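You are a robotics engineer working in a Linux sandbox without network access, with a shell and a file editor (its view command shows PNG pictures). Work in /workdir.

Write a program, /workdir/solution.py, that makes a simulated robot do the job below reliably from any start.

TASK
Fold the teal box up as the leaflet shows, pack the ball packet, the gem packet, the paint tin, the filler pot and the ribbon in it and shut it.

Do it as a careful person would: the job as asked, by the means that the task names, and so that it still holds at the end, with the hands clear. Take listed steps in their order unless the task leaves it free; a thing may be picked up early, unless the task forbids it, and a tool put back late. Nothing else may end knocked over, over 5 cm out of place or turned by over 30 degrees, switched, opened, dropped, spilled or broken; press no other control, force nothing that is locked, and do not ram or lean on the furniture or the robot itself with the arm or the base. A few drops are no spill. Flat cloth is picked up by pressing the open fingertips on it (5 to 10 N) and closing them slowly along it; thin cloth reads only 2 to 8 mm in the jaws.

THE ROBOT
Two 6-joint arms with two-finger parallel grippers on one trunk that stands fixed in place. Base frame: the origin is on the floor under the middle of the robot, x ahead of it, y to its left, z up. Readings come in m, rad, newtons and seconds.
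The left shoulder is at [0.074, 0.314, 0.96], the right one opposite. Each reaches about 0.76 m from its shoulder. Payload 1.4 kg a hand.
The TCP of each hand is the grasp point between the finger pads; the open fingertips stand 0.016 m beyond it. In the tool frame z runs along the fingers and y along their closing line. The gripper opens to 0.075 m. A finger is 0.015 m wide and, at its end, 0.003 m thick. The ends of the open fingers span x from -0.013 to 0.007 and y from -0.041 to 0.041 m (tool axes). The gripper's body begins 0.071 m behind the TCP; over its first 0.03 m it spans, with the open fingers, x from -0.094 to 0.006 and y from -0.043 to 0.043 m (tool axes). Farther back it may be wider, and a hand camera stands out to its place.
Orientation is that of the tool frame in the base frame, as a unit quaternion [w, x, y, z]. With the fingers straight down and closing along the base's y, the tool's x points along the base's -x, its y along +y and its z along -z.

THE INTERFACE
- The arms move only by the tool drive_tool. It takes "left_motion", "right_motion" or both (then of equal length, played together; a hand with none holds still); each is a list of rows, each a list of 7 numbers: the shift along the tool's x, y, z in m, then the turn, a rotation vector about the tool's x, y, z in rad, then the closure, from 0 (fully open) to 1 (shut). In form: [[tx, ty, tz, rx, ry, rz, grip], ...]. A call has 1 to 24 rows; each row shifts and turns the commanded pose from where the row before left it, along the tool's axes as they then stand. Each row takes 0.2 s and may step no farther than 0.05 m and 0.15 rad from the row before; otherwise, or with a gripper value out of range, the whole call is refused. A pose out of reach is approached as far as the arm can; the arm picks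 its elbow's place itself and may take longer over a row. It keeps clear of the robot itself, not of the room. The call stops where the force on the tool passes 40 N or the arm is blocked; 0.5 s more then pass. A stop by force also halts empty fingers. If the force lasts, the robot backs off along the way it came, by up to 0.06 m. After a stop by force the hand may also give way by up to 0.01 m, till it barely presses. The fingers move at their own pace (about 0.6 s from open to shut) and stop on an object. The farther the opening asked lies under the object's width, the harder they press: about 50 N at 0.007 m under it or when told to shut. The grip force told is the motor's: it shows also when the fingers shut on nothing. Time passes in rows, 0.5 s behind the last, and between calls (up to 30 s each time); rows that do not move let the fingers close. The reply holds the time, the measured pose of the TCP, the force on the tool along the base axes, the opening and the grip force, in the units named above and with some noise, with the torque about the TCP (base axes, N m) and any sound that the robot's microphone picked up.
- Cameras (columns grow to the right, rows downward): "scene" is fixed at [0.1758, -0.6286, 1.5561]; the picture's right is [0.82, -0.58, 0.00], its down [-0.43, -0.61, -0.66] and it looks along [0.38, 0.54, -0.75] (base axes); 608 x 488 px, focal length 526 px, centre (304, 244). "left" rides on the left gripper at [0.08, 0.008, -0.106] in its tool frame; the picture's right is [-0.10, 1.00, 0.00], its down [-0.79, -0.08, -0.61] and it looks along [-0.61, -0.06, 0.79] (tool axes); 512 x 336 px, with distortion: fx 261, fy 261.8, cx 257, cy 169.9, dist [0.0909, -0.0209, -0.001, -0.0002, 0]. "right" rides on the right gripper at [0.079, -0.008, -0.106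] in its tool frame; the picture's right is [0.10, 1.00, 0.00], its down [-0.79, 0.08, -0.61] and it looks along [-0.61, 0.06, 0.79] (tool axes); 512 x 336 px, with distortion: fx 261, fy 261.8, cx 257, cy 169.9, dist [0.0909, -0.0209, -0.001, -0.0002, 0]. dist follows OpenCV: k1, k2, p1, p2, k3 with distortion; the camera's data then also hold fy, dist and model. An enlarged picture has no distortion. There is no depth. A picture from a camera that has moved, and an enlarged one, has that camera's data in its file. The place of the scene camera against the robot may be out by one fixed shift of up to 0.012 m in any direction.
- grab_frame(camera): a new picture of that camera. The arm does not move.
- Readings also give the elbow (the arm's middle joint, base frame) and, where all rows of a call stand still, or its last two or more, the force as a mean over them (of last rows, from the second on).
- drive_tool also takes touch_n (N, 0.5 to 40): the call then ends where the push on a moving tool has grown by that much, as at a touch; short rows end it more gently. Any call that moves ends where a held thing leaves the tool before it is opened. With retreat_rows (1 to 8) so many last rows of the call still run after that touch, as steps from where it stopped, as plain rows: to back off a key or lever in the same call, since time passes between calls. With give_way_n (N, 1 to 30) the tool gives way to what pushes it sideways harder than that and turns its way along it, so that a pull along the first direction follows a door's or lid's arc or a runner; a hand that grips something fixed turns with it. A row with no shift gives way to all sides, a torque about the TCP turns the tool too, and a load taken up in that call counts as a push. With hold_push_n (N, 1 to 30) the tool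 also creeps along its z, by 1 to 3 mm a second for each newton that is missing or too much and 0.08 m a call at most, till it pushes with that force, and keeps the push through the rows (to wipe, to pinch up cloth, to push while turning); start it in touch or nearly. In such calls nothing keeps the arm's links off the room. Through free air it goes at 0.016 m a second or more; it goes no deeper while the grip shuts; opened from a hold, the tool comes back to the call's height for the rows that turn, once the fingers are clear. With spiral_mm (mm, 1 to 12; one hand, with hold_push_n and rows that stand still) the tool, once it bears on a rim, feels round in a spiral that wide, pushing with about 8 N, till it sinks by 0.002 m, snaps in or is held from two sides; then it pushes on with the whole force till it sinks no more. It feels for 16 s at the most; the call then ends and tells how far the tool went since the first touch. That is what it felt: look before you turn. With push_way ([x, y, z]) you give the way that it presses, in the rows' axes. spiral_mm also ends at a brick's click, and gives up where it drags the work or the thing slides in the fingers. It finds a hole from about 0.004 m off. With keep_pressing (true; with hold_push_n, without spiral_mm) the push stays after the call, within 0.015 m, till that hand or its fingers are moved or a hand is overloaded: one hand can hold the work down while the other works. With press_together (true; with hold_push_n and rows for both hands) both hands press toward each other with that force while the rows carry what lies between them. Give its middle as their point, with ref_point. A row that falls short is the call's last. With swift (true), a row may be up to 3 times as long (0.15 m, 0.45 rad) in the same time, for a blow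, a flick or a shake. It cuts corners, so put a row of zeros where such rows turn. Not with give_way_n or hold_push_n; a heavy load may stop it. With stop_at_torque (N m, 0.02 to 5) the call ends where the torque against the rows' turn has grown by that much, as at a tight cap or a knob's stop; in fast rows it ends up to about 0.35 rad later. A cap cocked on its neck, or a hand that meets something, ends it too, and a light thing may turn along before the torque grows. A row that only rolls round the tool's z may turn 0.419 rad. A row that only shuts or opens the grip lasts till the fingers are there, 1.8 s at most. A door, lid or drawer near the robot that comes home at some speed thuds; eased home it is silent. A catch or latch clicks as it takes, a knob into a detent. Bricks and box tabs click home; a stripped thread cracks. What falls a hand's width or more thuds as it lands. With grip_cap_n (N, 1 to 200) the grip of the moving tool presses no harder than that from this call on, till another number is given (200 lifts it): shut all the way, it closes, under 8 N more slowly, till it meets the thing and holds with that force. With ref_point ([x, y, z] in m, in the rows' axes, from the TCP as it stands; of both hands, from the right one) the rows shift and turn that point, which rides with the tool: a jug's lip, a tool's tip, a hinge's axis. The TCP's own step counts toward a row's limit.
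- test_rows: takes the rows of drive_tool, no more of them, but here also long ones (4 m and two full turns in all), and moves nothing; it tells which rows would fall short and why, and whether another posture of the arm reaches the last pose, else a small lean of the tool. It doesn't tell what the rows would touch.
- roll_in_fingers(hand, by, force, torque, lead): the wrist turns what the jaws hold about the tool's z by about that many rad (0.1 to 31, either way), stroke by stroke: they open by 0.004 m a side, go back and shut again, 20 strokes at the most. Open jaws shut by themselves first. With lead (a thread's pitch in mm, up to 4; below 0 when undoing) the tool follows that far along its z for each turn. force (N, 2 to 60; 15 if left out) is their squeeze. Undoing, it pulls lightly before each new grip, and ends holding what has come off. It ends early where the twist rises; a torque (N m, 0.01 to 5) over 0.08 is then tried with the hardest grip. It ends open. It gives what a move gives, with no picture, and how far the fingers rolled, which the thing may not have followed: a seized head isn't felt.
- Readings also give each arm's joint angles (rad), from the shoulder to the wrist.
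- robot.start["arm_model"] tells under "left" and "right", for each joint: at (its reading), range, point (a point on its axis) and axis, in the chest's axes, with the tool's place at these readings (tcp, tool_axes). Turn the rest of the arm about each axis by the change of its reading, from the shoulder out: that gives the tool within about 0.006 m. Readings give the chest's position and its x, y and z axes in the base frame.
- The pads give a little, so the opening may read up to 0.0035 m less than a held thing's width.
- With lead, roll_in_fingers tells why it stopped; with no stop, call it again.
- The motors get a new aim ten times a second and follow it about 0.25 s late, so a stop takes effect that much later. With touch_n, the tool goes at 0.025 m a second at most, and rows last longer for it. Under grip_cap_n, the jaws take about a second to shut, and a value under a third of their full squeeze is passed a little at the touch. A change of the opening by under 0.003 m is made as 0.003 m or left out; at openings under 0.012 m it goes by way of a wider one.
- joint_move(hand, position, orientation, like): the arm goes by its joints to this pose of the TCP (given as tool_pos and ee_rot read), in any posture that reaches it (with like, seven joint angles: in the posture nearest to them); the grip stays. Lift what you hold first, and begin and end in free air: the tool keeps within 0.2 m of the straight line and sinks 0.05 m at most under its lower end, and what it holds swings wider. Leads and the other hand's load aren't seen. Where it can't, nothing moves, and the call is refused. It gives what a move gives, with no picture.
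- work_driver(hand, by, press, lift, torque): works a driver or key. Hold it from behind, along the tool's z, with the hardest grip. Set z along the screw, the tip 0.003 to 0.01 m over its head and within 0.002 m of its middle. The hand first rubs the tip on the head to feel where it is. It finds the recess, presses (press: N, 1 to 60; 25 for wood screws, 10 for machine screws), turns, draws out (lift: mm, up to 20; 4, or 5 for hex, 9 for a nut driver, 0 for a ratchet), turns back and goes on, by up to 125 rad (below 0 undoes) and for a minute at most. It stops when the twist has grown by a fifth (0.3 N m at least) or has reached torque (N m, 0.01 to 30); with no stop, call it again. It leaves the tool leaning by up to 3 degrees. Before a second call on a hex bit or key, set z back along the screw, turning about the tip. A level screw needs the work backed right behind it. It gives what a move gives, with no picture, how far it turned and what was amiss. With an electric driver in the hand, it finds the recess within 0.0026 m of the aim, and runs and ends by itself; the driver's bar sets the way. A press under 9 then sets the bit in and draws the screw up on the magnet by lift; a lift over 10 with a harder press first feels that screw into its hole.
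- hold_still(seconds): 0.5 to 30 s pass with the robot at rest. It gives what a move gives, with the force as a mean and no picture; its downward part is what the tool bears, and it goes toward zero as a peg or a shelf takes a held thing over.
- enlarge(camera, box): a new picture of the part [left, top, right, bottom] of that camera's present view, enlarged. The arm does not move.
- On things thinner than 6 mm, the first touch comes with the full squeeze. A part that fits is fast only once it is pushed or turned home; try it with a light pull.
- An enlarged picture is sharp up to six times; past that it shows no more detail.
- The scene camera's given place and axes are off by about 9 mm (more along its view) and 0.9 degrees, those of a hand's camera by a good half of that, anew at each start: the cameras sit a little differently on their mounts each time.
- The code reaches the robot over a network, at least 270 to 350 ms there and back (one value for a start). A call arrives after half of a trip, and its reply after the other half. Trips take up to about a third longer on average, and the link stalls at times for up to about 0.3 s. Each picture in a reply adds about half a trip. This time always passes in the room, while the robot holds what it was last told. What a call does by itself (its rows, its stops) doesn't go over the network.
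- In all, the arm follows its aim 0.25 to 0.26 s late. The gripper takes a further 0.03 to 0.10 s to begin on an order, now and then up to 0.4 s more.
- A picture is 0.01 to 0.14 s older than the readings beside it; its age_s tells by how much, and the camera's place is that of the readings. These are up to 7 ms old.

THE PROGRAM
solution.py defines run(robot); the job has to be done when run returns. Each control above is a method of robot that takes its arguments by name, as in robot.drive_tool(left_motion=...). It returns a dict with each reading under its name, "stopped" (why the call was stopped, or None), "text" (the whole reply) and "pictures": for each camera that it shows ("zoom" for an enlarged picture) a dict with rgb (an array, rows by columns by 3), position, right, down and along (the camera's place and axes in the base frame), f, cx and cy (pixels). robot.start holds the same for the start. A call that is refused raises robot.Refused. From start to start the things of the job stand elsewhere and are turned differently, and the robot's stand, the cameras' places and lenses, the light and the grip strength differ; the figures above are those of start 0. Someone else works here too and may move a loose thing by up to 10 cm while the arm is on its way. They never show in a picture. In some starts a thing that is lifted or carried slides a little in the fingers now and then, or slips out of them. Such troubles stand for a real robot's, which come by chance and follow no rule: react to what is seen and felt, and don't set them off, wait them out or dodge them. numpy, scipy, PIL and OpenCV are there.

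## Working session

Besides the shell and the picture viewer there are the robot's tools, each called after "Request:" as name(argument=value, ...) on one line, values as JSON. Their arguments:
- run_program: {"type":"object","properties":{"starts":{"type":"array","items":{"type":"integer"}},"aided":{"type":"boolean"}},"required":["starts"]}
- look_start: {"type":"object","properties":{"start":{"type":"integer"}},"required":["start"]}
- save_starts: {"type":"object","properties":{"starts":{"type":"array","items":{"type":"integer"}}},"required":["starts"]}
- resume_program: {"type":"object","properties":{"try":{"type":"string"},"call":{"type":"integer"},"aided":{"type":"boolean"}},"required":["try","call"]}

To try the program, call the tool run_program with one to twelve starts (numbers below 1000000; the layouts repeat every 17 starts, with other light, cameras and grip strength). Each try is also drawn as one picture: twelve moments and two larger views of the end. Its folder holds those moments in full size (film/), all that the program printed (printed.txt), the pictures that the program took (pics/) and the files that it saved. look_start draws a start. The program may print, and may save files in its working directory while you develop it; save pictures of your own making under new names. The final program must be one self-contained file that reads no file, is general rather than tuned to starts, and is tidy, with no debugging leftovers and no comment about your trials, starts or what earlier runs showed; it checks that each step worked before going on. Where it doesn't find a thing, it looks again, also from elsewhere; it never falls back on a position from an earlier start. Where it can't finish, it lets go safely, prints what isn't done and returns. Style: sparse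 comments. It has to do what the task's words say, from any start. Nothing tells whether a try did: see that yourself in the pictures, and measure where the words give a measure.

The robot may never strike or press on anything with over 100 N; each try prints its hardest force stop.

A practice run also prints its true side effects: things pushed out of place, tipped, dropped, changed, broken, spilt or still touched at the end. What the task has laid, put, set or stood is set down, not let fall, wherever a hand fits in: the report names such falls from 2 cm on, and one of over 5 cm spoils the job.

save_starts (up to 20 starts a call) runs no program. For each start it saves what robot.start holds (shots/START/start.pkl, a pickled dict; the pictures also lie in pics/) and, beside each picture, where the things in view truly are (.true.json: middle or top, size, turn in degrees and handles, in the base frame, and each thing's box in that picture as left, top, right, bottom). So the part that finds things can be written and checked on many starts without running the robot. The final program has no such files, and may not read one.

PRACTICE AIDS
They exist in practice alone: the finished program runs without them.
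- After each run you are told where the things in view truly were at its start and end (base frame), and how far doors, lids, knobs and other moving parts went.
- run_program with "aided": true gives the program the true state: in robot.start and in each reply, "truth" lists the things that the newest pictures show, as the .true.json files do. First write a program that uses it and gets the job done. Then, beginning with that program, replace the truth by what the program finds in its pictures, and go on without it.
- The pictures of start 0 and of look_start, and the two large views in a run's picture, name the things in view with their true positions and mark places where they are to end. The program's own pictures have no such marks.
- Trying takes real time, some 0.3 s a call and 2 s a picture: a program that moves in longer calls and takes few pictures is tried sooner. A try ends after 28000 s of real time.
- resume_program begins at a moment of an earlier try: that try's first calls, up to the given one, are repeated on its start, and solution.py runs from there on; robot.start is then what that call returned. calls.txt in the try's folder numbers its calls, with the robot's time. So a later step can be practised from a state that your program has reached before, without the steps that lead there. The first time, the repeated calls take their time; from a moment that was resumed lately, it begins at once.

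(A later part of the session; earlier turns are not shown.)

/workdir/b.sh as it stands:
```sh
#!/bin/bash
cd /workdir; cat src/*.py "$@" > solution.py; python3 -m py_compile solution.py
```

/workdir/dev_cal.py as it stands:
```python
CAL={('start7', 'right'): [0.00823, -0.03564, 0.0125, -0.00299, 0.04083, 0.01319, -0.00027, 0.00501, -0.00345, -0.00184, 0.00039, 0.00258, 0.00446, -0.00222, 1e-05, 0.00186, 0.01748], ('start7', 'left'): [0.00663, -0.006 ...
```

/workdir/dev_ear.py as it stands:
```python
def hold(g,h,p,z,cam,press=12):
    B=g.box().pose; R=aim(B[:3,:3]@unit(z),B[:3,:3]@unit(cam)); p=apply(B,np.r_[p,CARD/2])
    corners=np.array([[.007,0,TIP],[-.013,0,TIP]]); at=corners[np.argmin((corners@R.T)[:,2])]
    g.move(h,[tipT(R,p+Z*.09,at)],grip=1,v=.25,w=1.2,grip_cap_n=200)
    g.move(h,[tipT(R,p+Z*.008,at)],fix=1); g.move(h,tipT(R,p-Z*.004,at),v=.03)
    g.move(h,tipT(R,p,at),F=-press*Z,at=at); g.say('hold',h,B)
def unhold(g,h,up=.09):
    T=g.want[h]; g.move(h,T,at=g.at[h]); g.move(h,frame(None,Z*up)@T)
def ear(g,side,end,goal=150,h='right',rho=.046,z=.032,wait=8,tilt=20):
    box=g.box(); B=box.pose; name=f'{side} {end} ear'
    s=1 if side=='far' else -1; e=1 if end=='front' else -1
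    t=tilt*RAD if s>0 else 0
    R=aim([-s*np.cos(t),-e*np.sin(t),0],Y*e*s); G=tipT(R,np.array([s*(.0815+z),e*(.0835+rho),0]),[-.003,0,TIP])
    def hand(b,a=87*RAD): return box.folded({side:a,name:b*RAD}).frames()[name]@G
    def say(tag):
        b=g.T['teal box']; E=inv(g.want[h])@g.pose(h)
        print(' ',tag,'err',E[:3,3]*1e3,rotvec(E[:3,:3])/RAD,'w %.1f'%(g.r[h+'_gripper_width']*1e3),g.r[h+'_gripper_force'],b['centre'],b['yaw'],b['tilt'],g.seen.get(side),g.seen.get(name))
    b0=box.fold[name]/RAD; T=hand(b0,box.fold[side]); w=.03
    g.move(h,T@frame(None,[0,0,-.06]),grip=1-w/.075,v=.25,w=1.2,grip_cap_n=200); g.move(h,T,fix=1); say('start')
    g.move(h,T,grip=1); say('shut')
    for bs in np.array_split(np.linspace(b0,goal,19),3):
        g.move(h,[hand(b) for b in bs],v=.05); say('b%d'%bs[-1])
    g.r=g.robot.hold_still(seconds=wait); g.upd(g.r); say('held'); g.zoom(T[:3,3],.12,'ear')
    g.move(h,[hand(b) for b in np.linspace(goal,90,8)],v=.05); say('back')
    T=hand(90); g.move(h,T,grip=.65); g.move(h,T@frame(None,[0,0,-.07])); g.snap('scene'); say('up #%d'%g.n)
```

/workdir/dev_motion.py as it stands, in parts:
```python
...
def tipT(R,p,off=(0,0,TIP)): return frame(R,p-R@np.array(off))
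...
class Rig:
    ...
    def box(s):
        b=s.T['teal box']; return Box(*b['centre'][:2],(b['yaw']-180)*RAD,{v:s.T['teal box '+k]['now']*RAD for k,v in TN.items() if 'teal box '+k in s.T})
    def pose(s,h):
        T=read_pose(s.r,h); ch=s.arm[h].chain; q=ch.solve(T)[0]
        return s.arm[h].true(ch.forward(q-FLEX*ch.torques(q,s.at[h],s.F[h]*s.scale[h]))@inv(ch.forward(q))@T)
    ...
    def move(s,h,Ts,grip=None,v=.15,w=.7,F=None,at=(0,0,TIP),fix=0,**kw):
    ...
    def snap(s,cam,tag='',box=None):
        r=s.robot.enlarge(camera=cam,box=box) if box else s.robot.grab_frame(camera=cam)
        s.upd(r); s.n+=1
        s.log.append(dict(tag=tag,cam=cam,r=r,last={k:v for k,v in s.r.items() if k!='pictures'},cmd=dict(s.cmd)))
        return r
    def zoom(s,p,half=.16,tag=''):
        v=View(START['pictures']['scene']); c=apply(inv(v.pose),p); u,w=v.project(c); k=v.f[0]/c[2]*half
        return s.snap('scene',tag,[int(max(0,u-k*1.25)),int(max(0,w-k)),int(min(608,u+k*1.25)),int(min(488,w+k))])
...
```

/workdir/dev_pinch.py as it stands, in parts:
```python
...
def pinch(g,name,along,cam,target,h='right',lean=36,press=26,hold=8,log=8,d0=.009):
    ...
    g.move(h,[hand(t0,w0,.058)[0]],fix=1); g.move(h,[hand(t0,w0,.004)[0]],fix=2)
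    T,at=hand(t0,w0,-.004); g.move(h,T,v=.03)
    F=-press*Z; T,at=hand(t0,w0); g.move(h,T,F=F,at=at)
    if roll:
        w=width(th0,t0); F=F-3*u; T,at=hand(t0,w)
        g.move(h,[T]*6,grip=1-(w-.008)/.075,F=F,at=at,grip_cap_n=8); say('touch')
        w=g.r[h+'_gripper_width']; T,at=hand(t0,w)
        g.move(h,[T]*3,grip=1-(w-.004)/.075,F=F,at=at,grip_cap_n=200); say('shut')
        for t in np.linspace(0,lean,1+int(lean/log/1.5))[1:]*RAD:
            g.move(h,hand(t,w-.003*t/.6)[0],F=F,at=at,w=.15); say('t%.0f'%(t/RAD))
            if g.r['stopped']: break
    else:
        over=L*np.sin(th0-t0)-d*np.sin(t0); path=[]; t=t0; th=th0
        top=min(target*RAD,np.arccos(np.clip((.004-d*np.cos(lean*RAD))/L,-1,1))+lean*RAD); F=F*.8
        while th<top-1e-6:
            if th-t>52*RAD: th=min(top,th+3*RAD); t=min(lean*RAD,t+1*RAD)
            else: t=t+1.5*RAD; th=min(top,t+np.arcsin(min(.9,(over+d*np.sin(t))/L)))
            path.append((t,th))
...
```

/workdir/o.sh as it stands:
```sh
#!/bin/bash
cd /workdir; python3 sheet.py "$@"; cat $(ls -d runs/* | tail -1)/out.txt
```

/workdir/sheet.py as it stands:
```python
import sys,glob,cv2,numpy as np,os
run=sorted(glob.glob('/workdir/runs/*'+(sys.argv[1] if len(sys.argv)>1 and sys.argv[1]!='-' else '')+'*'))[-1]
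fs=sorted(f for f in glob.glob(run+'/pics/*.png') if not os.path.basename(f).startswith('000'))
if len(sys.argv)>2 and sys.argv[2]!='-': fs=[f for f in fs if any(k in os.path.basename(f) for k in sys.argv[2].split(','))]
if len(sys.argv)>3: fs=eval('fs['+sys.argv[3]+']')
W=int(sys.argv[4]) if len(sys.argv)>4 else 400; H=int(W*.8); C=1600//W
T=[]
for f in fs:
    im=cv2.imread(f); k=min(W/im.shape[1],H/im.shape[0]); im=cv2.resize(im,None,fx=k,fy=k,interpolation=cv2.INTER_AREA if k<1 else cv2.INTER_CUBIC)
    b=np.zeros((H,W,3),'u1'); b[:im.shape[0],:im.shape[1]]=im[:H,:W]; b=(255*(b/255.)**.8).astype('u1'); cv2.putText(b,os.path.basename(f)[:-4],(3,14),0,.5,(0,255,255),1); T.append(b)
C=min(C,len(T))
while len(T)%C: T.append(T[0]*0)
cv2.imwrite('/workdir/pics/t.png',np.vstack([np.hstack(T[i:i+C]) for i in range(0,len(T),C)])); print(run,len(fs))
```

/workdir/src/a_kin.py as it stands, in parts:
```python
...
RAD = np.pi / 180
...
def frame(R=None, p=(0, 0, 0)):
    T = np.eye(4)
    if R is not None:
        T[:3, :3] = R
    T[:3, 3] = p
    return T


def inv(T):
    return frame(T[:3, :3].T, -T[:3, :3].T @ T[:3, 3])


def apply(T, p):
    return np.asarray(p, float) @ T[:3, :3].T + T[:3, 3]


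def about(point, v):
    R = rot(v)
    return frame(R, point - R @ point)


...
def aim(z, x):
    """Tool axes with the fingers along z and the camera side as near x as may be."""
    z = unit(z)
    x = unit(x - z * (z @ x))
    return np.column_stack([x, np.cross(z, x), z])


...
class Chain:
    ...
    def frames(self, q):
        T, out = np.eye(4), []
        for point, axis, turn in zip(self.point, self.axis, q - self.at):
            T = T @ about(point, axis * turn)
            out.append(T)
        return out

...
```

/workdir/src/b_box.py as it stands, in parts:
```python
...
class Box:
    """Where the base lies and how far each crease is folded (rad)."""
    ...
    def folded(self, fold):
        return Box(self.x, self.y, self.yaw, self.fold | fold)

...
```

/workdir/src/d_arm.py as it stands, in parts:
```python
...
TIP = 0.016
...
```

```bash
cd /workdir
python3 - <<'E'
s=open('dev_ear.py').read()
s=s.replace("tilt=20):","tilt=20,lead=0):")
s=s.replace("T=hand(b0,box.fold[side]); w=.03","T=hand(b0,box.fold[side]); T[:3,:3]=hand(b0+lead)[:3,:3]; w=.04; b0+=lead")
s=s.replace("g.move(h,T,grip=1); say('shut')","g.move(h,T,grip=.8); T=hand(b0); g.move(h,T,grip=1); g.move(h,T); say('shut')")
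open('dev_ear.py','w').write(s)
s=open('dev_pinch.py').read()
s=s.replace("np.linspace(0,lean,1+int(lean/log/1.5))[1:]*RAD","np.linspace(0,lean,3)[1:]*RAD").replace("F=F,at=at,w=.15); say('t%.0f'%(t/RAD))","F=F,at=at,w=.35); say('t%.0f'%(t/RAD))")
s=s.replace("g.seen.get(name))","g.seen.get(name),g.seen.get('top') if name=='inner' else '')")
open('dev_pinch.py','w').write(s)
E
cat > exp.py <<'E'
@quiet
def run(robot):
    g=Rig(robot); g.snap('scene')
    g.want['left']=g.pose('left'); unhold(g,'left')
    g.move('right',frame(None,[0,-.1,.02])@g.want['right'])
    hold(g,'left',[-.05,.18],[.2,-.45,-.9],[-1,.5,0])
    ear(g,'far','front',tilt=0,lead=20,goal=148,rho=.048)
    unhold(g,'left')
    g.move('right',frame(aim(-Z,-X),[.38,-.3,.9]))
    for i in range(2): pinch(g,'inner',0,-X,138,h='left',lean=22)
    g.zoom(apply(g.box().pose,[0,.1,0]),.14)
E
./b.sh dev_cal.py dev_start.py dev_motion.py dev_pinch.py dev_ear.py exp.py; tail -1 runs/036_start7/calls.txt
```

```text
311 648.5 s grab_frame
```

Request:
resume_program(try="036_start7", call=311, aided=true)

```text
start 7: the program ran to its end; ended at 765 s after 64 calls; force stops 0; side effects: none; picture: runs/037_start7/film.png
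truly, at the start (base frame, m): teal box middle [0.4, -0.177, 0.741], turned 173.0 degrees; ball packet middle [0.422, 0.274, 0.758], turned 70.0 degrees; teal box inside top [0.4, -0.179, 0.743], turned 173.0 degrees; gem packet middle [0.511, 0.283, 0.757], turned 70.0 degrees; paint tin middle [0.561, 0.179, 0.758], turned 70.0 degrees; filler pot middle [0.589, 0.254, 0.758], turned 70.0 degrees; ribbon middle [0.483, 0.208, 0.757], turned 70.0 degrees; teal box right front ear middle [0.306, -0.053, 0.741], turned to -0.0 degrees (shut 90.0, open 0.0); teal box right side middle [0.292, -0.165, 0.741], turned to -0.0 degrees (shut 90.0, open 0.0); teal box front wall middle [0.413, -0.065, 0.741], turned to -0.0 degrees (shut 90.0, open 0.0); teal box wall top middle [0.417, -0.035, 0.741], turned to -0.0 degrees (shut 90.0, open 0.0); teal box inner wall middle [0.42, -0.006, 0.741], turned to -0.0 degrees (shut 90.0, open 0.0); supplies board middle [0.486, 0.25, 0.758], turned 70.0 degrees; teal box right back ear middle [0.279, -0.276, 0.741], turned to 0.0 degrees (shut 90.0, open 0.0); teal box back wall middle [0.386, -0.29, 0.741], turned to -0.0 degrees (shut 90.0, open 0.0); teal box left front ear middle [0.52, -0.078, 0.741], turned to -0.0 degrees (shut 90.0, open 0.0)
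truly, at the end (base frame, m): teal box middle [0.394, -0.173, 0.742], turned 179.0 degrees; ball packet middle [0.422, 0.274, 0.758], turned 70.0 degrees; teal box inside top [0.394, -0.174, 0.743], turned 179.0 degrees; gem packet middle [0.511, 0.283, 0.757], turned 70.0 degrees; paint tin middle [0.561, 0.179, 0.758], turned 70.0 degrees; filler pot middle [0.589, 0.254, 0.758], turned 70.0 degrees; ribbon middle [0.483, 0.208, 0.757], turned 70.0 degrees; teal box wall top middle [0.395, -0.029, 0.742], turned to 0.3 degrees (shut 90.0, open 0.0); teal box inner wall middle [0.395, 0.0, 0.742], turned to -0.1 degrees (shut 90.0, open 0.0); teal box front wall middle [0.395, -0.059, 0.742], turned to -0.0 degrees (shut 90.0, open 0.0); teal box left front ear middle [0.454, -0.088, 0.774], turned to 86.5 degrees (shut 90.0, open 0.0); teal box right front ear middle [0.336, -0.088, 0.774], turned to 88.4 degrees (shut 90.0, open 0.0); teal box right back ear middle [0.334, -0.256, 0.774], turned to 88.3 degrees (shut 90.0, open 0.0); teal box left back ear middle [0.452, -0.257, 0.774], turned to 88.5 degrees (shut 90.0, open 0.0); teal box back wall middle [0.393, -0.286, 0.742], turned to -0.0 degrees (shut 90.0, open 0.0); teal box lid middle [0.392, -0.394, 0.741], turned to 0.0 degrees (shut 90.0, open 0.0)
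truly, parts that move: teal box right front ear turns from 90 (shut) to 0 (open) degrees: -0 at the start, -0 to 149 on the way, 88.4 at the end; teal box right side turns from 90 (shut) to 0 (open) degrees: -0 at the start, -0 to 87.2 on the way, 77 at the end; teal box front wall turns from 90 (shut) to 0 (open) degrees: -0 at the start, -3.7 to 0.2 on the way, -0 at the end; teal box wall top turns from 90 (shut) to 0 (open) degrees: -0 at the start, -0.1 to 11.2 on the way, 0.3 at the end; teal box inner wall turns from 90 (shut) to 0 (open) degrees: -0 at the start, -0.3 to 10.9 on the way, -0.1 at the end; teal box right back ear turns from 90 (shut) to 0 (open) degrees: 0 at the start, -0.1 to 148.8 on the way, 88.3 at the end; teal box back wall turns from 90 (shut) to 0 (open) degrees: -0 at the start, -1 to 0.9 on the way, -0 at the end; teal box left front ear turns from 90 (shut) to 0 (open) degrees: -0 at the start, -1.5 to 145.9 on the way, 86.5 at the end
```

```bash
cd /workdir; ./o.sh - zoom
```

```text
/workdir/runs/037_start7 2
hold #9 tip [-50.2 181.8  -2.8] F [-2.9, 5.7, 30.9] box [0.403, -0.189, 0.742] 175.0 0 {'near front ear': 88, 'near': 77, 'near back ear': 88, 'far back ear': 88, 'far': 76}
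margin right -0.02
  start err [-1.8  0.1 -2.1] [-0.3 -0.4 -0.1] w 40.0 0.1 [0.403, -0.19, 0.742] 175.0 0 76.1 -0.0
  shut err [ 0.4  4.  -1.3] [-1.3 -0.2  0.3] w 2.2 53.1 [0.411, -0.19, 0.742] 177.0 0 88.0 17.5
  b62 err [-3.   6.  -0.1] [-0.6 -1.1  0.8] w 2.2 52.8 [0.411, -0.19, 0.742] 177.0 0 88.0 59.6
  b105 err [-6.6  1.6  0.2] [ 0.1 -1.4  0.4] w 2.2 52.6 [0.41, -0.19, 0.742] 177.0 0 88.2 103.1
  b148 err [-6.1 -1.7 -0.3] [ 0.8 -0.9  0.2] w 2.2 53.0 [0.41, -0.19, 0.742] 177.0 0 88.4 145.9
  held err [-5.7 -1.7 -0.1] [ 0.8 -0.9  0.4] w 2.2 53.0 [0.41, -0.19, 0.742] 177.0 0 88.4 145.9
  back err [-5.6  2.6 -0. ] [-0.5 -1.1 -0.2] w 2.2 52.9 [0.41, -0.19, 0.742] 177.0 0 87.9 88.4
  up #23 err [ 1.6 -0.6  4. ] [0.5 1.  0.1] w 26.0 0.0 [0.41, -0.19, 0.742] 177.0 0 76.4 86.7
pinch inner from -0 d 14.0
  touch A -14.5 0.8 B 53.4 -1.6 w 68.0 8.6 Fu 1.3 Fz 21.0 [0.411, -0.191] -0.1 0.2
  shut A -12.1 0.9 B 54.0 -1.6 w 66.1 10.1 Fu 1.1 Fz 21.6 [0.411, -0.191] -0.3 0.4
margin left -0.35
  t11 A -14.8 1.0 B 50.3 8.3 w 65.5 8.3 Fu 0.4 Fz 22.8 [0.411, -0.191] 5.1 5.4
margin left -0.9
  t22 A -14.0 1.9 B 47.6 15.4 w 63.3 0.1 Fu 0.8 Fz 24.7 [0.411, -0.191] 0.1 0.8
  held A -14.0 1.8 B 47.6 15.5 w 63.3 0.1 Fu 1.9 Fz 24.1 [0.411, -0.191] 0.1 0.8
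margin left -0.91
margin left -0.9
margin left -0.88
margin left -0.87
margin left -0.85
margin left -0.85
margin left -1.03
margin left -0.05
  up #42 A -15.6 77.0 B 59.2 78.6 w 74.8 0.1 Fu -1.4 Fz -0.6 [0.398, -0.177] 0.1 0.8
pinch inner from 1 d 14.0
  touch A -14.7 1.6 B 52.5 -0.8 w 67.2 6.2 Fu 1.5 Fz 23.0 [0.398, -0.176] 0.2 0.9
  shut A -12.6 1.6 B 52.8 -0.8 w 65.5 11.9 Fu -0.3 Fz 21.8 [0.398, -0.176] 0.2 0.9
  t11 A -13.9 1.7 B 50.0 11.7 w 64.7 9.3 Fu 5.4 Fz 25.3 [0.398, -0.176] 7.2 7.5
margin left -0.52
  t22 A -14.2 1.9 B 47.8 19.1 w 64.4 6.9 Fu 0.2 Fz 25.4 [0.398, -0.176] 10.9 11.2
  held A -14.0 1.9 B 47.7 19.1 w 64.1 6.3 Fu 1.8 Fz 24.6 [0.398, -0.176] 10.9 11.2
margin left -0.52
margin left -0.51
margin left -0.49
margin left -0.48
margin left -0.47
margin left -0.47
margin left -0.65
  up #58 A -21.7 86.4 B 52.8 86.5 w 74.5 0.0 Fu -4.3 Fz 0.5 [0.394, -0.173] -0.1 0.3
```

```bash
cd /workdir
cat > dev_front.py <<'E'
def allsay(g,tag,h):
    b=g.T['teal box']; E=inv(g.want[h])@g.pose(h)
    print(' ',tag,'#%d'%g.n,h,'err',E[:3,3]*1e3,'w %.1f'%(g.r[h+'_gripper_width']*1e3),g.r[h+'_gripper_force'],g.r[h+'_ft_force'],b['centre'],b['yaw'],b['tilt'],{k:round(v) for k,v in g.seen.items() if abs(v)>.9 and 'back e' not in k})
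def take_side(g,h,side,y,tilt,cam):
    box=g.box(); s=1 if side=='far' else -1; t=tilt*RAD
    G=tipT(aim([-s*np.cos(t),np.sin(t),0],cam),np.array([s*(.0815+.028),y,0]),[-.003,0,TIP])
    T=box.frames()[side]@G
    g.move(h,T@frame(None,[0,0,-.07]),grip=.5,v=.25,w=1.2,grip_cap_n=200); g.move(h,T,fix=1); g.move(h,T,grip=1)
    T=box.folded({side:89*RAD}).frames()[side]@G; g.move(h,T); allsay(g,'took',h)
    return inv(box.pose)@T
def side_hand(B,x,y,z,tau,w,finger):
    R=B[:3,:3]@aim([0,-np.sin(tau*RAD),-np.cos(tau*RAD)],-X); s=np.sign(R[:,1]@B[:3,1])*(1 if finger=='B' else -1)
    return tipT(R,apply(B,[x,y,z]),[-.003,s*w/2,TIP])
def front(g,goal):
    G=take_side(g,'right','near',-.03,30,-Y); B=g.box().pose; h='left'
    up=B@about(np.array([0,-.0865,-.0014]),X*9*RAD)
    g.move('right',up@G,v=.05,fix=1); allsay(g,'pitched','right')
    w=.05; x=-.01
    g.move(h,side_hand(B,x,.27,.09,40,w,'B'),grip=1-w/.075,v=.25,w=1.2)
    g.move(h,[side_hand(B,x,.215,.025,45,.075,'B')],grip=0,fix=1)
    g.move(h,[side_hand(B,x,.195,.008,45,.075,'B'),side_hand(B,x,.172,.008,45,.075,'B')],v=.05); allsay(g,'under',h); g.zoom(apply(B,[0,.1,0]),.16)
    g.move('right',B@G,v=.05,fix=1); allsay(g,'down','right')
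    for part in([(20,.080,45),(35,.070,45),(50,.06,40)],[(65,.048,35),(80,.042,25),(92,.04,20)]):
        g.move(h,[side_hand(B,x,.0865+r*np.cos(a*RAD)+.0014,r*np.sin(a*RAD),t,.075,'B') for a,r,t in part],v=.06); allsay(g,'a%d'%part[-1][0],h)
    g.r=g.robot.hold_still(seconds=6); g.zoom(apply(B,[0,.1,0]),.16)
    g.move(h,[side_hand(B,x,.125,.045,30,.075,'B'),side_hand(B,x,.20,.14,30,.075,'B')]); allsay(g,'off',h)
    B=Box(*goal).pose; g.move('right',B@G,v=.05,fix=1); g.snap('scene'); allsay(g,'moved','right')
    return G
def roll_over(g,x=-.01,r=.036):
    h='left'; box=g.box(); B=box.pose
    def hand(a,phi,tau,w=None,back=0):
        F=Box(0,0,0,dict(front=a*RAD,top=phi*RAD/2,inner=phi*RAD/2)).frames(np.eye(4))['inner']
        p=apply(F,[0,.1465+r,-.0014-back]); p[1]+=.003*np.clip((100-phi)/20,0,1)
        w=w or min(.047,(.089-p[1])/np.cos(tau*RAD))
        return side_hand(B,x,p[1],p[2],tau,w,'A'),float(1-w/.075)
    a0=box.fold['front']/RAD
    T,gr=hand(a0,0,50,.047,.03); g.move(h,[frame(None,Z*.05)@T,T],grip=gr)
    for part in ([(a0,0,45,.047),(70,0,35,.047),(90,0,25,.047),(90,20,25,.047),(90,45,25,.047)],[(90,60,22,.047),(90,75,20,.047),(90,90,20,.047)],[(90,105,15),(90,120,10),(90,135,5)],[(90,150,0),(90,165,0)]):
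        P=[hand(*p) for p in part]; g.move(h,[p[0] for p in P],grip=[p[1] for p in P],v=.04,fix=1); allsay(g,'phi%d'%part[-1][1],h); g.zoom(apply(B,[0,.08,0.04]),.13)
    T,gr=hand(90,180,0); g.move(h,[T]*4,grip=1); allsay(g,'clamp',h); g.zoom(apply(B,[0,.08,0.04]),.13)
    g.move(h,T,grip=.6); g.move(h,frame(None,Z*.08)@T); allsay(g,'up',h);g.zoom(apply(B,[0,.08,0.04]),.13)
E
cat > exp.py <<'E'
@quiet
def run(robot):
    g=Rig(robot); g.snap('scene')
    g.move('left',frame(None,[-.03,.1,.03])@g.want['left'])
    front(g,(.39,-.09,8*RAD)); roll_over(g)
E
./b.sh dev_cal.py dev_start.py dev_motion.py dev_pinch.py dev_ear.py dev_front.py exp.py; tail -1 runs/037_start7/calls.txt
```

```text
375 765.0 s enlarge
```

Request:
resume_program(try="037_start7", call=375, aided=true)

```text
start 7: the program ran to its end; ended at 831 s after 42 calls; force stops 0; side effects: kit box front is still touched; kit box inner is still touched; kit box right side is still touched; picture: runs/038_start7/film.png
truly, at the start (base frame, m): teal box middle [0.4, -0.177, 0.741], turned 173.0 degrees; ball packet middle [0.422, 0.274, 0.758], turned 70.0 degrees; teal box inside top [0.4, -0.179, 0.743], turned 173.0 degrees; gem packet middle [0.511, 0.283, 0.757], turned 70.0 degrees; paint tin middle [0.561, 0.179, 0.758], turned 70.0 degrees; filler pot middle [0.589, 0.254, 0.758], turned 70.0 degrees; ribbon middle [0.483, 0.208, 0.757], turned 70.0 degrees; teal box right front ear middle [0.306, -0.053, 0.741], turned to -0.0 degrees (shut 90.0, open 0.0); teal box right side middle [0.292, -0.165, 0.741], turned to -0.0 degrees (shut 90.0, open 0.0); teal box front wall middle [0.413, -0.065, 0.741], turned to -0.0 degrees (shut 90.0, open 0.0); teal box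 wall top middle [0.417, -0.035, 0.741], turned to -0.0 degrees (shut 90.0, open 0.0); teal box inner wall middle [0.42, -0.006, 0.741], turned to -0.0 degrees (shut 90.0, open 0.0); supplies board middle [0.486, 0.25, 0.758], turned 70.0 degrees; teal box right back ear middle [0.279, -0.276, 0.741], turned to 0.0 degrees (shut 90.0, open 0.0); teal box back wall middle [0.386, -0.29, 0.741], turned to -0.0 degrees (shut 90.0, open 0.0); teal box left front ear middle [0.52, -0.078, 0.741], turned to -0.0 degrees (shut 90.0, open 0.0)
truly, at the end (base frame, m): teal box middle [0.39, -0.091, 0.743], turned -173.0 degrees; ball packet middle [0.422, 0.274, 0.758], turned 70.0 degrees; teal box inside top [0.39, -0.093, 0.744], turned -173.0 degrees; gem packet middle [0.511, 0.283, 0.757], turned 70.0 degrees; paint tin middle [0.561, 0.179, 0.758], turned 70.0 degrees; filler pot middle [0.589, 0.254, 0.758], turned 70.0 degrees; teal box wall top middle [0.379, -0.005, 0.799], turned to 53.8 degrees (shut 90.0, open 0.0); teal box inner wall middle [0.382, -0.027, 0.784], turned to 80.5 degrees (shut 90.0, open 0.0); teal box front wall middle [0.379, -0.004, 0.77], turned to 86.4 degrees (shut 90.0, open 0.0); teal box right side middle [0.309, -0.101, 0.769], turned to 89.8 degrees (shut 90.0, open 0.0); teal box right front ear middle [0.327, -0.015, 0.77], turned to 89.4 degrees (shut 90.0, open 0.0); teal box right back ear middle [0.348, -0.181, 0.768], turned to 88.2 degrees (shut 90.0, open 0.0); teal box left front ear middle [0.432, -0.001, 0.772], turned to 89.2 degrees (shut 90.0, open 0.0); teal box back wall middle [0.404, -0.203, 0.742], turned to 0.6 degrees (shut 90.0, open 0.0); teal box left side middle [0.472, -0.081, 0.769], turned to 86.8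 degrees (shut 90.0, open 0.0); teal box left back ear middle [0.454, -0.168, 0.77], turned to 88.5 degrees (shut 90.0, open 0.0)
truly, parts that move: teal box right front ear turns from 90 (shut) to 0 (open) degrees: -0 at the start, -0 to 110.5 on the way, 89.4 at the end; teal box right side turns from 90 (shut) to 0 (open) degrees: -0 at the start, -0 to 90.1 on the way, 89.8 at the end; teal box front wall turns from 90 (shut) to 0 (open) degrees: -0 at the start, -1.4 to 91.2 on the way, 86.4 at the end; teal box wall top turns from 90 (shut) to 0 (open) degrees: -0 at the start, -0.1 to 81.7 on the way, 53.8 at the end; teal box inner wall turns from 90 (shut) to 0 (open) degrees: -0 at the start, -0.3 to 115.8 on the way, 80.5 at the end; teal box right back ear turns from 90 (shut) to 0 (open) degrees: 0 at the start, 0 to 88.5 on the way, 88.2 at the end; teal box back wall turns from 90 (shut) to 0 (open) degrees: -0 at the start, -0.6 to 7.3 on the way, 0.6 at the end; teal box left front ear turns from 90 (shut) to 0 (open) degrees: -0 at the start, -1.5 to 145.9 on the way, 89.2 at the end
```

```bash
cd /workdir; ./o.sh - zoom
```

```text
/workdir/runs/038_start7 9
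  took #7 right err [ 1.  -0.2  0.2] w 2.2 52.5 [-1.9, 1.3, -0.7] [0.395, -0.172, 0.742] 179.0 0 {'near': 89, 'near front ear': 88, 'far': 76}
  pitched #9 right err [ 2.  -0.9 -0.8] w 2.2 52.7 [2.8, 0.0, -0.3] [0.396, -0.174, 0.755] 179.0 8 {'near': 90, 'back': 7, 'near front ear': 88, 'far': 76}
  under #13 left err [ 2.5  0.6 -0.2] w 74.5 0.1 [-1.0, 2.1, 0.5] [0.396, -0.174, 0.755] 179.0 8 {'near': 90, 'near front ear': 88, 'far front ear': 86, 'back': 7}
  down #16 right err [-0.5  1.1  0.8] w 2.2 53.1 [1.2, -2.4, -0.6] [0.395, -0.171, 0.743] 178.0 1 {'inner': 4, 'top': 5, 'near': 90, 'front': 10, 'near front ear': 88, 'far front ear': 86}
  a50 #17 left err [ 1.4 11.5 -1.3] w 74.8 0.9 [-6.4, 5.6, 0.1] [0.395, -0.175, 0.742] 178.0 0 {'inner': 6, 'top': 7, 'near': 90, 'front': 38, 'near front ear': 88, 'far front ear': 86}
  a92 #18 left err [ 3.2 16.9  1.9] w 75.0 1.6 [-2.5, 5.7, -0.3] [0.395, -0.175, 0.742] 178.0 0 {'top': 2, 'front': 67, 'near': 90, 'near front ear': 88, 'inner': 1, 'far front ear': 86, 'far': 76}
  off #20 left err [0.7 1.6 5.8] w 74.5 0.0 [0.8, -1.0, -0.8] [0.395, -0.174, 0.742] 178.0 0 {'near': 90, 'inner': 1, 'near front ear': 88, 'top': 1, 'front': 37, 'far': 76}
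  moved #23 right err [0.3 0.8 0.2] w 2.2 52.8 [-2.2, -1.7, 0.0] [0.39, -0.091, 0.742] -173.0 0 {'near': 89, 'near front ear': 88, 'inner': 1, 'top': 1, 'far front ear': 86, 'front': 36, 'far': 76}
  phi45 #26 left err [ 0.3  6.  -0.6] w 46.5 0.1 [-2.9, 7.6, 0.0] [0.391, -0.092, 0.742] -173.0 0 {'inner': 13, 'top': 25, 'near': 89, 'front': 91, 'near front ear': 94, 'far front ear': 95, 'far': 76}
  phi90 #29 left err [ 0.1 -1.5 -2.4] w 46.5 0.1 [-2.9, 5.6, 4.9] [0.391, -0.093, 0.742] -173.0 0 {'top': 67, 'inner': 12, 'front': 91, 'near': 90, 'near front ear': 107, 'far front ear': 110, 'far': 82}
  phi135 #32 left err [ -0.6  -5.8 -17.6] w 35.8 1.3 [-1.6, 7.3, 13.3] [0.391, -0.094, 0.742] -173.0 0 {'top': 82, 'inner': 14, 'front': 91, 'near': 90, 'near front ear': 110, 'far front ear': 112, 'far': 90}
  phi165 #35 left err [ -0.9  -6.5 -27.3] w 23.2 16.2 [0.5, 4.9, 25.5] [0.391, -0.095, 0.742] -173.0 0 {'top': 70, 'inner': 34, 'front': 91, 'near': 90, 'near front ear': 109, 'far front ear': 110, 'far': 90}
  clamp #37 left err [ -0.7  -3.8 -26.9] w 8.1 52.8 [-0.3, 4.6, 26.5] [0.391, -0.096, 0.741] -173.0 0 {'top': 64, 'inner': 116, 'front': 90, 'near': 90, 'near front ear': 90, 'far front ear': 90, 'far': 90}
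  up #40 left err [ 3.  -4.9 55. ] w 30.2 0.8 [-1.3, 0.0, -1.3] [0.39, -0.091, 0.743] -173.0 1 {'top': 54, 'inner': 81, 'front': 86, 'near': 90, 'near front ear': 89, 'far front ear': 89, 'far': 87}
```

View /workdir/pics/t.png

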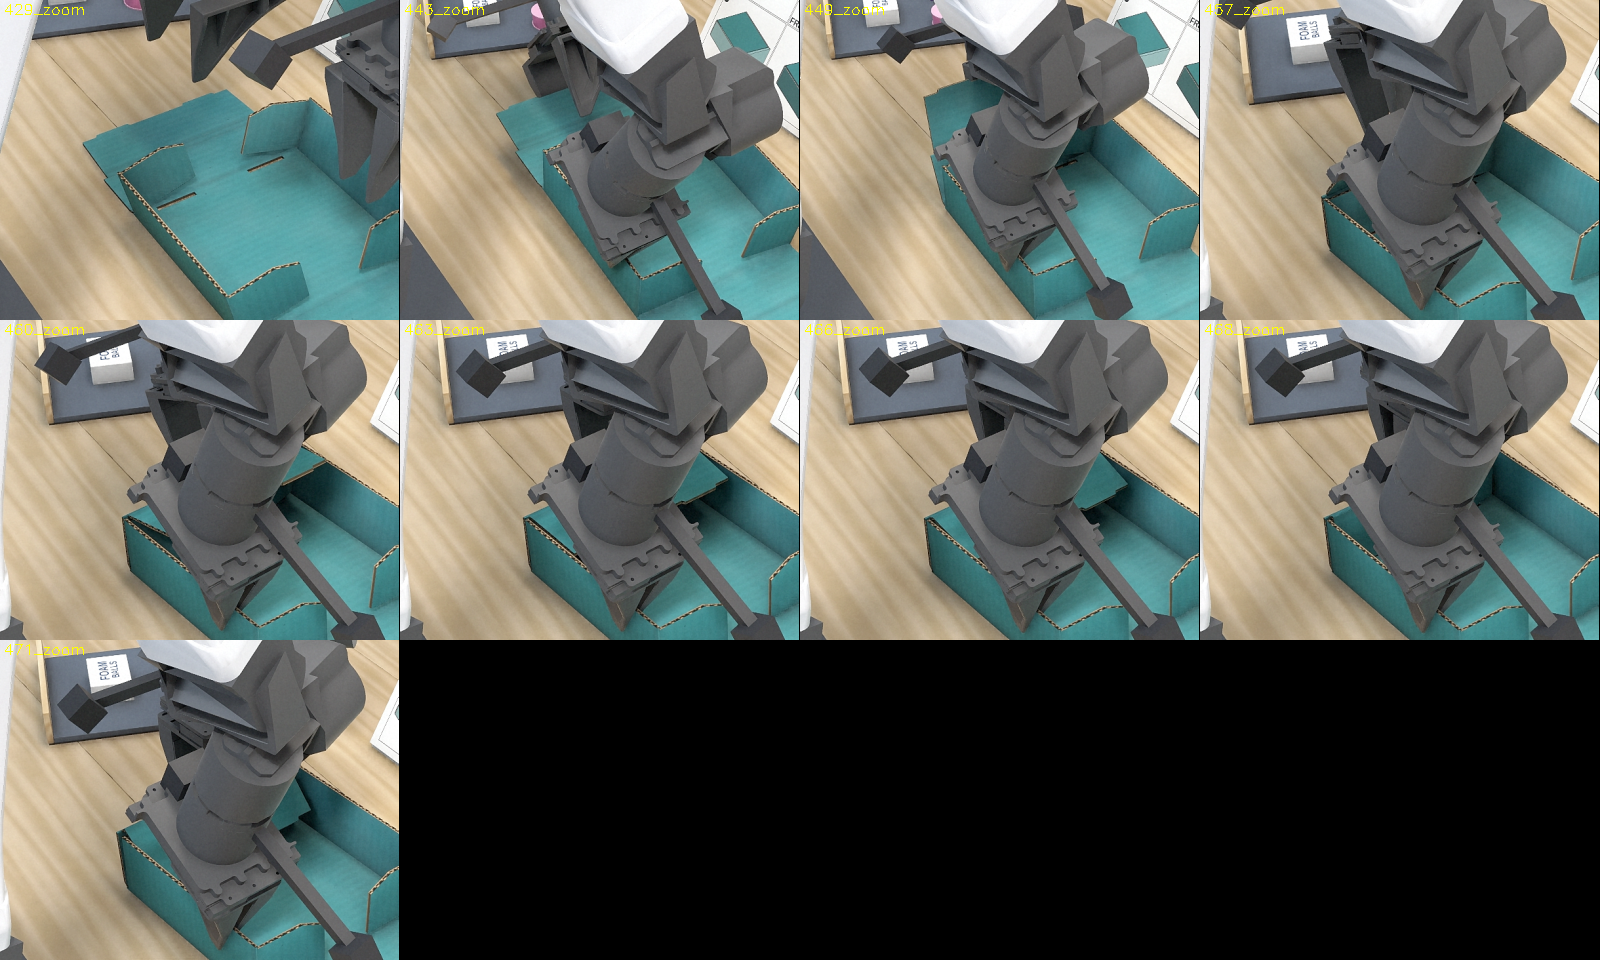

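```bash
cd /workdir; grep -n . runs/038_start7/calls.txt | sed -n 394,418p | cut -d: -f2 | tr '\n' ';'; python3 - <<'E'
import pickle
C=pickle.load(open('runs/038_start7/calls.pkl','rb'))
for c in C[-12:]:
    r=c['r']; print(c['h'],r['t'],r['left_gripper_width'],r['left_ft_force'],[k for k in r if 'sound' in k], [ (t['name'][9:],t['now']) for t in r['truth'] if 'wall' in t['name'] or 'front ear' in t['name']])
print(C[-3]['r']['text']); print([t for t in C[-3]['r']['truth'] if 'inner' in t['name'] or 'right front ear' in t['name']or 'wall top' in t['name']])
E
```

```text
394 798.7 s hold_still;395 799.0 s enlarge;396 801.5 s drive_tool;397 803.8 s drive_tool;398 804.8 s drive_tool;399 805.1 s grab_frame;400 807.8 s drive_tool;401 813.1 s drive_tool;402 814.1 s drive_tool;403 814.4 s enlarge;404 816.6 s drive_tool;405 817.7 s drive_tool;406 818.0 s enlarge;407 819.6 s drive_tool;408 820.7 s drive_tool;409 821.0 s enlarge;410 823.0 s drive_tool;411 824.0 s drive_tool;412 824.3 s enlarge;413 826.1 s drive_tool;414 826.5 s enlarge;415 828.4 s drive_tool;416 829.9 s drive_tool;417 830.2 s enlarge;left 807.8 0.0465 [-1.4, 2.7, 6.7] [] [('inner wall', 1.3), ('wall top', 1.2), ('front wall', 35.8), ('back wall', -0.2), ('right front ear', 88.4), ('left front ear', 86.4)]
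left 813.1 0.0465 [-1.7, 5.1, 2.9] [] [('inner wall', 12.7), ('wall top', 21.1), ('front wall', 90.6), ('right front ear', 91.9), ('left front ear', 93.8), ('back wall', -0.6)]
left 814.1 0.0465 [-2.9, 7.6, 0.0] [] [('inner wall', 12.7), ('wall top', 24.7), ('front wall', 90.7), ('right front ear', 93.6), ('left front ear', 94.6), ('back wall', -0.6)]
left 816.6 0.0465 [-2.4, 5.7, 5.4] [] [('wall top', 61.6), ('inner wall', 13.2), ('front wall', 91.0), ('right front ear', 102.8), ('left front ear', 107.9), ('back wall', -0.6)]
left 817.7 0.0465 [-2.9, 5.6, 4.9] [] [('wall top', 66.8), ('inner wall', 12.3), ('front wall', 91.1), ('right front ear', 106.9), ('left front ear', 110.1), ('back wall', -0.5)]
left 819.6 0.0358 [-4.9, 8.7, 9.0] [] [('wall top', 81.3), ('inner wall', 13.6), ('front wall', 91.2), ('right front ear', 110.5), ('left front ear', 111.6), ('back wall', -0.4)]
left 820.7 0.0358 [-1.6, 7.3, 13.3] [] [('wall top', 81.6), ('inner wall', 13.6), ('front wall', 91.2), ('right front ear', 110.5), ('left front ear', 111.6), ('back wall', -0.4)]
left 823.0 0.0235 [-0.1, 6.0, 19.5] [] [('wall top', 69.4), ('inner wall', 34.3), ('front wall', 91.1), ('right front ear', 109.2), ('left front ear', 110.2), ('back wall', -0.0)]
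left 824.0 0.0232 [0.5, 4.9, 25.5] [] [('wall top', 69.8), ('inner wall', 34.3), ('front wall', 91.1), ('right front ear', 109.0), ('left front ear', 110.1), ('back wall', -0.0)]
left 826.1 0.0081 [-0.3, 4.6, 26.5] [] [('wall top', 63.9), ('inner wall', 115.8), ('front wall', 90.5), ('right front ear', 90.0), ('left front ear', 90.0), ('back wall', -0.0)]
left 828.4 0.0302 [-0.9, 1.5, 0.1] [] [('wall top', 46.5), ('inner wall', 77.8), ('front wall', 82.5), ('right front ear', 89.2), ('left front ear', 88.8), ('back wall', -0.0)]
left 829.9 0.0302 [-1.3, 0.0, -1.3] [] [('wall top', 53.8), ('inner wall', 80.7), ('front wall', 86.4), ('right front ear', 89.4), ('left front ear', 89.2), ('back wall', 0.6)]
t: 826.1
left_tool_pos: [0.3657, -0.0229, 0.8044]
left_ee_rot: [0.001, -0.05, 0.998, -0.037]
left_ft_force: [-0.3, 4.6, 26.5]
left_mean force: [-0.58, 5.51, 26.74]
left_wrist_torque: [0.31, 0.09, -0.24]
left_gripper_width: 0.0081
left_gripper_force: 52.8
left_joint angles: [0.721, 0.876, 0.0, 1.279, 0.934, 1.518, 0.82]
left_elbow: [0.2269, 0.1529, 1.129]
right_tool_pos: [0.3145, -0.146, 0.7819]
right_ee_rot: [-0.174, 0.724, -0.635, -0.204]
right_ft_force: [-0.1, -2.7, 0.2]
right_mean force: [0.15, -1.83, 0.19]
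right_wrist_torque: [0.17, 0.01, 0.0]
right_gripper_width: 0.0022
right_gripper_force: 53.3
right_joint angles: [0.386, 0.33, 0.0, 2.332, 0.335, 1.045, -1.276]
right_elbow: [0.1579, -0.2601, 1.2101]
left joints allow a turn about the tool's z of: [1.396, -1.222]
chest position: [-0.0005, 0.0001, 0.96]
chest axes: [[1.0, 0.0, 0.0003], [0.0, 1.0, -0.0001], [-0.0003, 0.0001, 1.0]]
[{'name': 'teal box wall top', 'centre': [0.382, -0.013, 0.796], 'moves': 'turns', 'axis': [0.99, 0.12, 0.0], 'pivot': [0.381, -0.01, 0.794], 'now': 63.9, 'shut_open': [90.0, 0.0]}, {'name': 'teal box inner wall', 'centre': [0.382, -0.016, 0.771], 'handles': [[0.382, -0.016, 0.753]], 'moves': 'turns', 'axis': [0.99, 0.12, 0.0], 'pivot': [0.382, -0.016, 0.797], 'now': 115.8, 'shut_open': [90.0, 0.0]}, {'name': 'teal box right front ear', 'centre': [0.33, -0.019, 0.768], 'handles': [[0.352, -0.016, 0.764]], 'moves': 'turns', 'axis': [0.0, 0.0, -1.0], 'pivot': [0.301, -0.022, 0.769], 'now': 90.0, 'shut_open': [90.0, 0.0]}]
```

```bash
cd /workdir
python3 - <<'E'
s=open('dev_front.py').read()
s=s[:s.index('def roll_over')]+'''def roll_over(g,x=-.01,r=.043):
    h='left'; box=g.box(); B=box.pose
    def hand(a,top,inner,tau,w=None,back=0):
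        F=Box(0,0,0,dict(front=a*RAD,top=top*RAD,inner=inner*RAD)).frames(np.eye(4))['inner']
        p=apply(F,[0,.1465+r,-.0014-back]); p[1]+=.003*np.clip((100-top-inner)/20,0,1)
        w=w or min(.056,(.089-p[1])/np.cos(tau*RAD))
        return side_hand(B,x,p[1],p[2],tau,w,'A'),float(1-w/.075)
    a0=box.fold['front']/RAD
    T,gr=hand(a0,0,0,50,.056,.03); g.move(h,[frame(None,Z*.05)@T,T],grip=gr,fix=1)
    for part in ([(a0,0,0,45,.056),(60,5,5,35,.056),(80,12,12,25,.056),(85,30,13,22,.056),(85,50,13,20,.056)],[(85,70,13,20,.056),(86,88,13,18,.056)],[(87,88,25,15),(88,88,40,10)],[(89,89,55,5),(90,90,70,0)],[(90,90,80,0)],[(90,90,88,0)]):
        P=[hand(*p) for p in part]; g.move(h,[p[0] for p in P],grip=[p[1] for p in P],v=.04); allsay(g,str(part[-1]),h)
    T,gr=hand(90,90,90,0); g.move(h,[T]*4,grip=1-.007/.075); allsay(g,'clamp',h)
    g.move(h,[T]*4,grip=1); allsay(g,'clamp',h)
    g.move(h,T,grip=.3); allsay(g,'open',h); g.move(h,frame(None,Z*.1)@T); allsay(g,'up',h);g.zoom(apply(B,[0,.08,0.04]),.13)
'''
s=s.replace("{k:round(v) for k,v in g.seen.items() if abs(v)>.9 and 'back e' not in k}","{k:v for k,v in g.seen.items() if abs(v)>.9 and 'back e' not in k}")
open('dev_front.py','w').write(s)
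E
cat > exp.py <<'E'
@quiet
def run(robot):
    g=Rig(robot); g.snap('scene')
    roll_over(g)
E
./b.sh dev_cal.py dev_start.py dev_motion.py dev_pinch.py dev_ear.py dev_front.py exp.py
```

```text
(no output)
```

Request:
resume_program(try="038_start7", call=398, aided=true)

```text
start 7: the program ran to its end; ended at 830 s after 14 calls; force stops 0; side effects: kit box right side is still touched; picture: runs/039_start7/film.png
truly, at the start (base frame, m): teal box middle [0.4, -0.177, 0.741], turned 173.0 degrees; ball packet middle [0.422, 0.274, 0.758], turned 70.0 degrees; teal box inside top [0.4, -0.179, 0.743], turned 173.0 degrees; gem packet middle [0.511, 0.283, 0.757], turned 70.0 degrees; paint tin middle [0.561, 0.179, 0.758], turned 70.0 degrees; filler pot middle [0.589, 0.254, 0.758], turned 70.0 degrees; ribbon middle [0.483, 0.208, 0.757], turned 70.0 degrees; teal box right front ear middle [0.306, -0.053, 0.741], turned to -0.0 degrees (shut 90.0, open 0.0); teal box right side middle [0.292, -0.165, 0.741], turned to -0.0 degrees (shut 90.0, open 0.0); teal box front wall middle [0.413, -0.065, 0.741], turned to -0.0 degrees (shut 90.0, open 0.0); teal box wall top middle [0.417, -0.035, 0.741], turned to -0.0 degrees (shut 90.0, open 0.0); teal box inner wall middle [0.42, -0.006, 0.741], turned to -0.0 degrees (shut 90.0, open 0.0); supplies board middle [0.486, 0.25, 0.758], turned 70.0 degrees; teal box right back ear middle [0.279, -0.276, 0.741], turned to 0.0 degrees (shut 90.0, open 0.0); teal box back wall middle [0.386, -0.29, 0.741], turned to -0.0 degrees (shut 90.0, open 0.0); teal box left front ear middle [0.52, -0.078, 0.741], turned to -0.0 degrees (shut 90.0, open 0.0)
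truly, at the end (base frame, m): teal box middle [0.392, -0.094, 0.742], turned -173.0 degrees; ball packet middle [0.422, 0.274, 0.758], turned 70.0 degrees; teal box inside top [0.392, -0.096, 0.743], turned -173.0 degrees; paint tin middle [0.561, 0.179, 0.758], turned 70.0 degrees; filler pot middle [0.589, 0.254, 0.758], turned 70.0 degrees; ribbon middle [0.483, 0.208, 0.757], turned 70.0 degrees; teal box right side middle [0.31, -0.104, 0.768], turned to 89.6 degrees (shut 90.0, open 0.0); teal box right back ear middle [0.35, -0.184, 0.768], turned to 88.2 degrees (shut 90.0, open 0.0); teal box inner wall middle [0.38, 0.002, 0.805], turned to 45.1 degrees (shut 90.0, open 0.0); teal box wall top middle [0.377, 0.024, 0.786], turned to 48.7 degrees (shut 90.0, open 0.0); teal box right front ear middle [0.33, -0.017, 0.768], turned to 88.7 degrees (shut 90.0, open 0.0); teal box front wall middle [0.379, 0.008, 0.762], turned to 51.2 degrees (shut 90.0, open 0.0); teal box back wall middle [0.405, -0.207, 0.742], turned to -0.0 degrees (shut 90.0, open 0.0); teal box left front ear middle [0.44, -0.002, 0.774], turned to 85.4 degrees (shut 90.0, open 0.0); teal box left back ear middle [0.46, -0.171, 0.774], turned to 88.5 degrees (shut 90.0, open 0.0); teal box left side middle [0.479, -0.084, 0.767], turned to 76.4 degrees (shut 90.0, open 0.0)
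truly, parts that move: teal box right front ear turns from 90 (shut) to 0 (open) degrees: -0 at the start, -0 to 101.9 on the way, 88.7 at the end; teal box right side turns from 90 (shut) to 0 (open) degrees: -0 at the start, -0 to 89.8 on the way, 89.6 at the end; teal box front wall turns from 90 (shut) to 0 (open) degrees: -0 at the start, -0 to 91 on the way, 51.2 at the end; teal box wall top turns from 90 (shut) to 0 (open) degrees: -0 at the start, -0 to 94.7 on the way, 48.7 at the end; teal box inner wall turns from 90 (shut) to 0 (open) degrees: -0 at the start, -0.1 to 81 on the way, 45.1 at the end; teal box right back ear turns from 90 (shut) to 0 (open) degrees: 0 at the start, 0 to 88.3 on the way, 88.2 at the end; teal box back wall turns from 90 (shut) to 0 (open) degrees: -0 at the start, -0.6 to 7.3 on the way, -0 at the end; teal box left front ear turns from 90 (shut) to 0 (open) degrees: -0 at the start, -0 to 111.9 on the way, 85.4 at the end
```

```bash
cd /workdir; ./o.sh - zoom
```

```text
/workdir/runs/039_start7 1
  (85, 50, 13, 20, 0.056) #4 left err [ 0.9  6.3 -4.2] w 55.4 0.1 [-3.0, 5.0, 2.2] [0.391, -0.091, 0.742] -173.0 0 {'inner': 14.0, 'top': 33.3, 'near': 89.4, 'front': 90.6, 'near front ear': 90.9, 'far front ear': 96.9, 'far': 76.6}
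  (86, 88, 13, 18, 0.056) #5 left err [  1.    3.  -10.7] w 55.4 0.1 [-4.5, 7.7, 6.0] [0.391, -0.092, 0.742] -173.0 0 {'top': 69.4, 'inner': 13.9, 'front': 91.0, 'near': 89.4, 'near front ear': 101.9, 'far front ear': 110.6, 'far': 83.9}
  (88, 88, 40, 10) #6 left err [  0.1  -2.9 -18.5] w 43.7 1.1 [-3.5, 4.3, 7.7] [0.391, -0.092, 0.742] -173.0 0 {'top': 83.7, 'inner': 13.4, 'front': 90.9, 'near': 89.4, 'near front ear': 101.9, 'far front ear': 111.9, 'far': 90.8}
  (90, 90, 70, 0) #7 left err [  0.3  -0.3 -14.5] w 22.4 3.0 [-3.7, 3.6, 5.2] [0.391, -0.093, 0.742] -173.0 0 {'top': 94.7, 'inner': 57.5, 'front': 90.0, 'near front ear': 89.6, 'near': 89.7, 'far front ear': 91.7, 'far': 89.9}
  ! stopped in row 1 (left hand): the held thing left the tool; the commanded pose is now the measured one
  (90, 90, 80, 0) #8 left err [0. 0. 0.] w 16.8 41.3 [0.1, 0.5, 0.7] [0.391, -0.094, 0.742] -173.0 0 {'top': 88.9, 'inner': 72.8, 'front': 89.9, 'near front ear': 89.6, 'near': 89.7, 'far front ear': 90.0, 'far': 89.2}
  (90, 90, 88, 0) #9 left err [ -1.2  -4.3 -17. ] w 16.5 31.1 [3.3, -2.5, 8.1] [0.391, -0.094, 0.742] -173.0 0 {'top': 87.9, 'inner': 74.4, 'front': 89.7, 'near front ear': 89.6, 'near': 89.6, 'far front ear': 89.8, 'far': 89.1}
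  clamp #10 left err [ -1.   -4.7 -17.2] w 15.7 53.5 [-0.1, 1.0, 6.7] [0.391, -0.094, 0.742] -173.0 0 {'top': 84.6, 'inner': 79.4, 'front': 89.7, 'near front ear': 89.6, 'near': 89.6, 'far front ear': 89.8, 'far': 88.9}
  clamp #11 left err [ -1.   -4.5 -17.2] w 15.4 53.5 [-2.3, 3.7, 7.4] [0.391, -0.094, 0.742] -173.0 0 {'top': 83.4, 'inner': 81.0, 'front': 89.8, 'near front ear': 89.6, 'near': 89.6, 'far front ear': 89.8, 'far': 88.9}
  open #12 left err [ -1.8  -5.7 -18.8] w 52.6 0.4 [0.7, -0.1, 0.5] [0.392, -0.094, 0.742] -173.0 0 {'top': 72.4, 'inner': 62.7, 'front': 86.7, 'near front ear': 89.4, 'near': 89.6, 'far front ear': 89.3, 'far': 87.9}
  up #13 left err [-0.1  1.2  3.4] w 52.6 0.1 [1.7, -2.5, -2.1] [0.392, -0.094, 0.742] -173.0 0 {'near': 89.6, 'inner': 45.1, 'top': 48.7, 'near front ear': 88.7, 'front': 51.2, 'far front ear': 85.4, 'far': 76.5}
```

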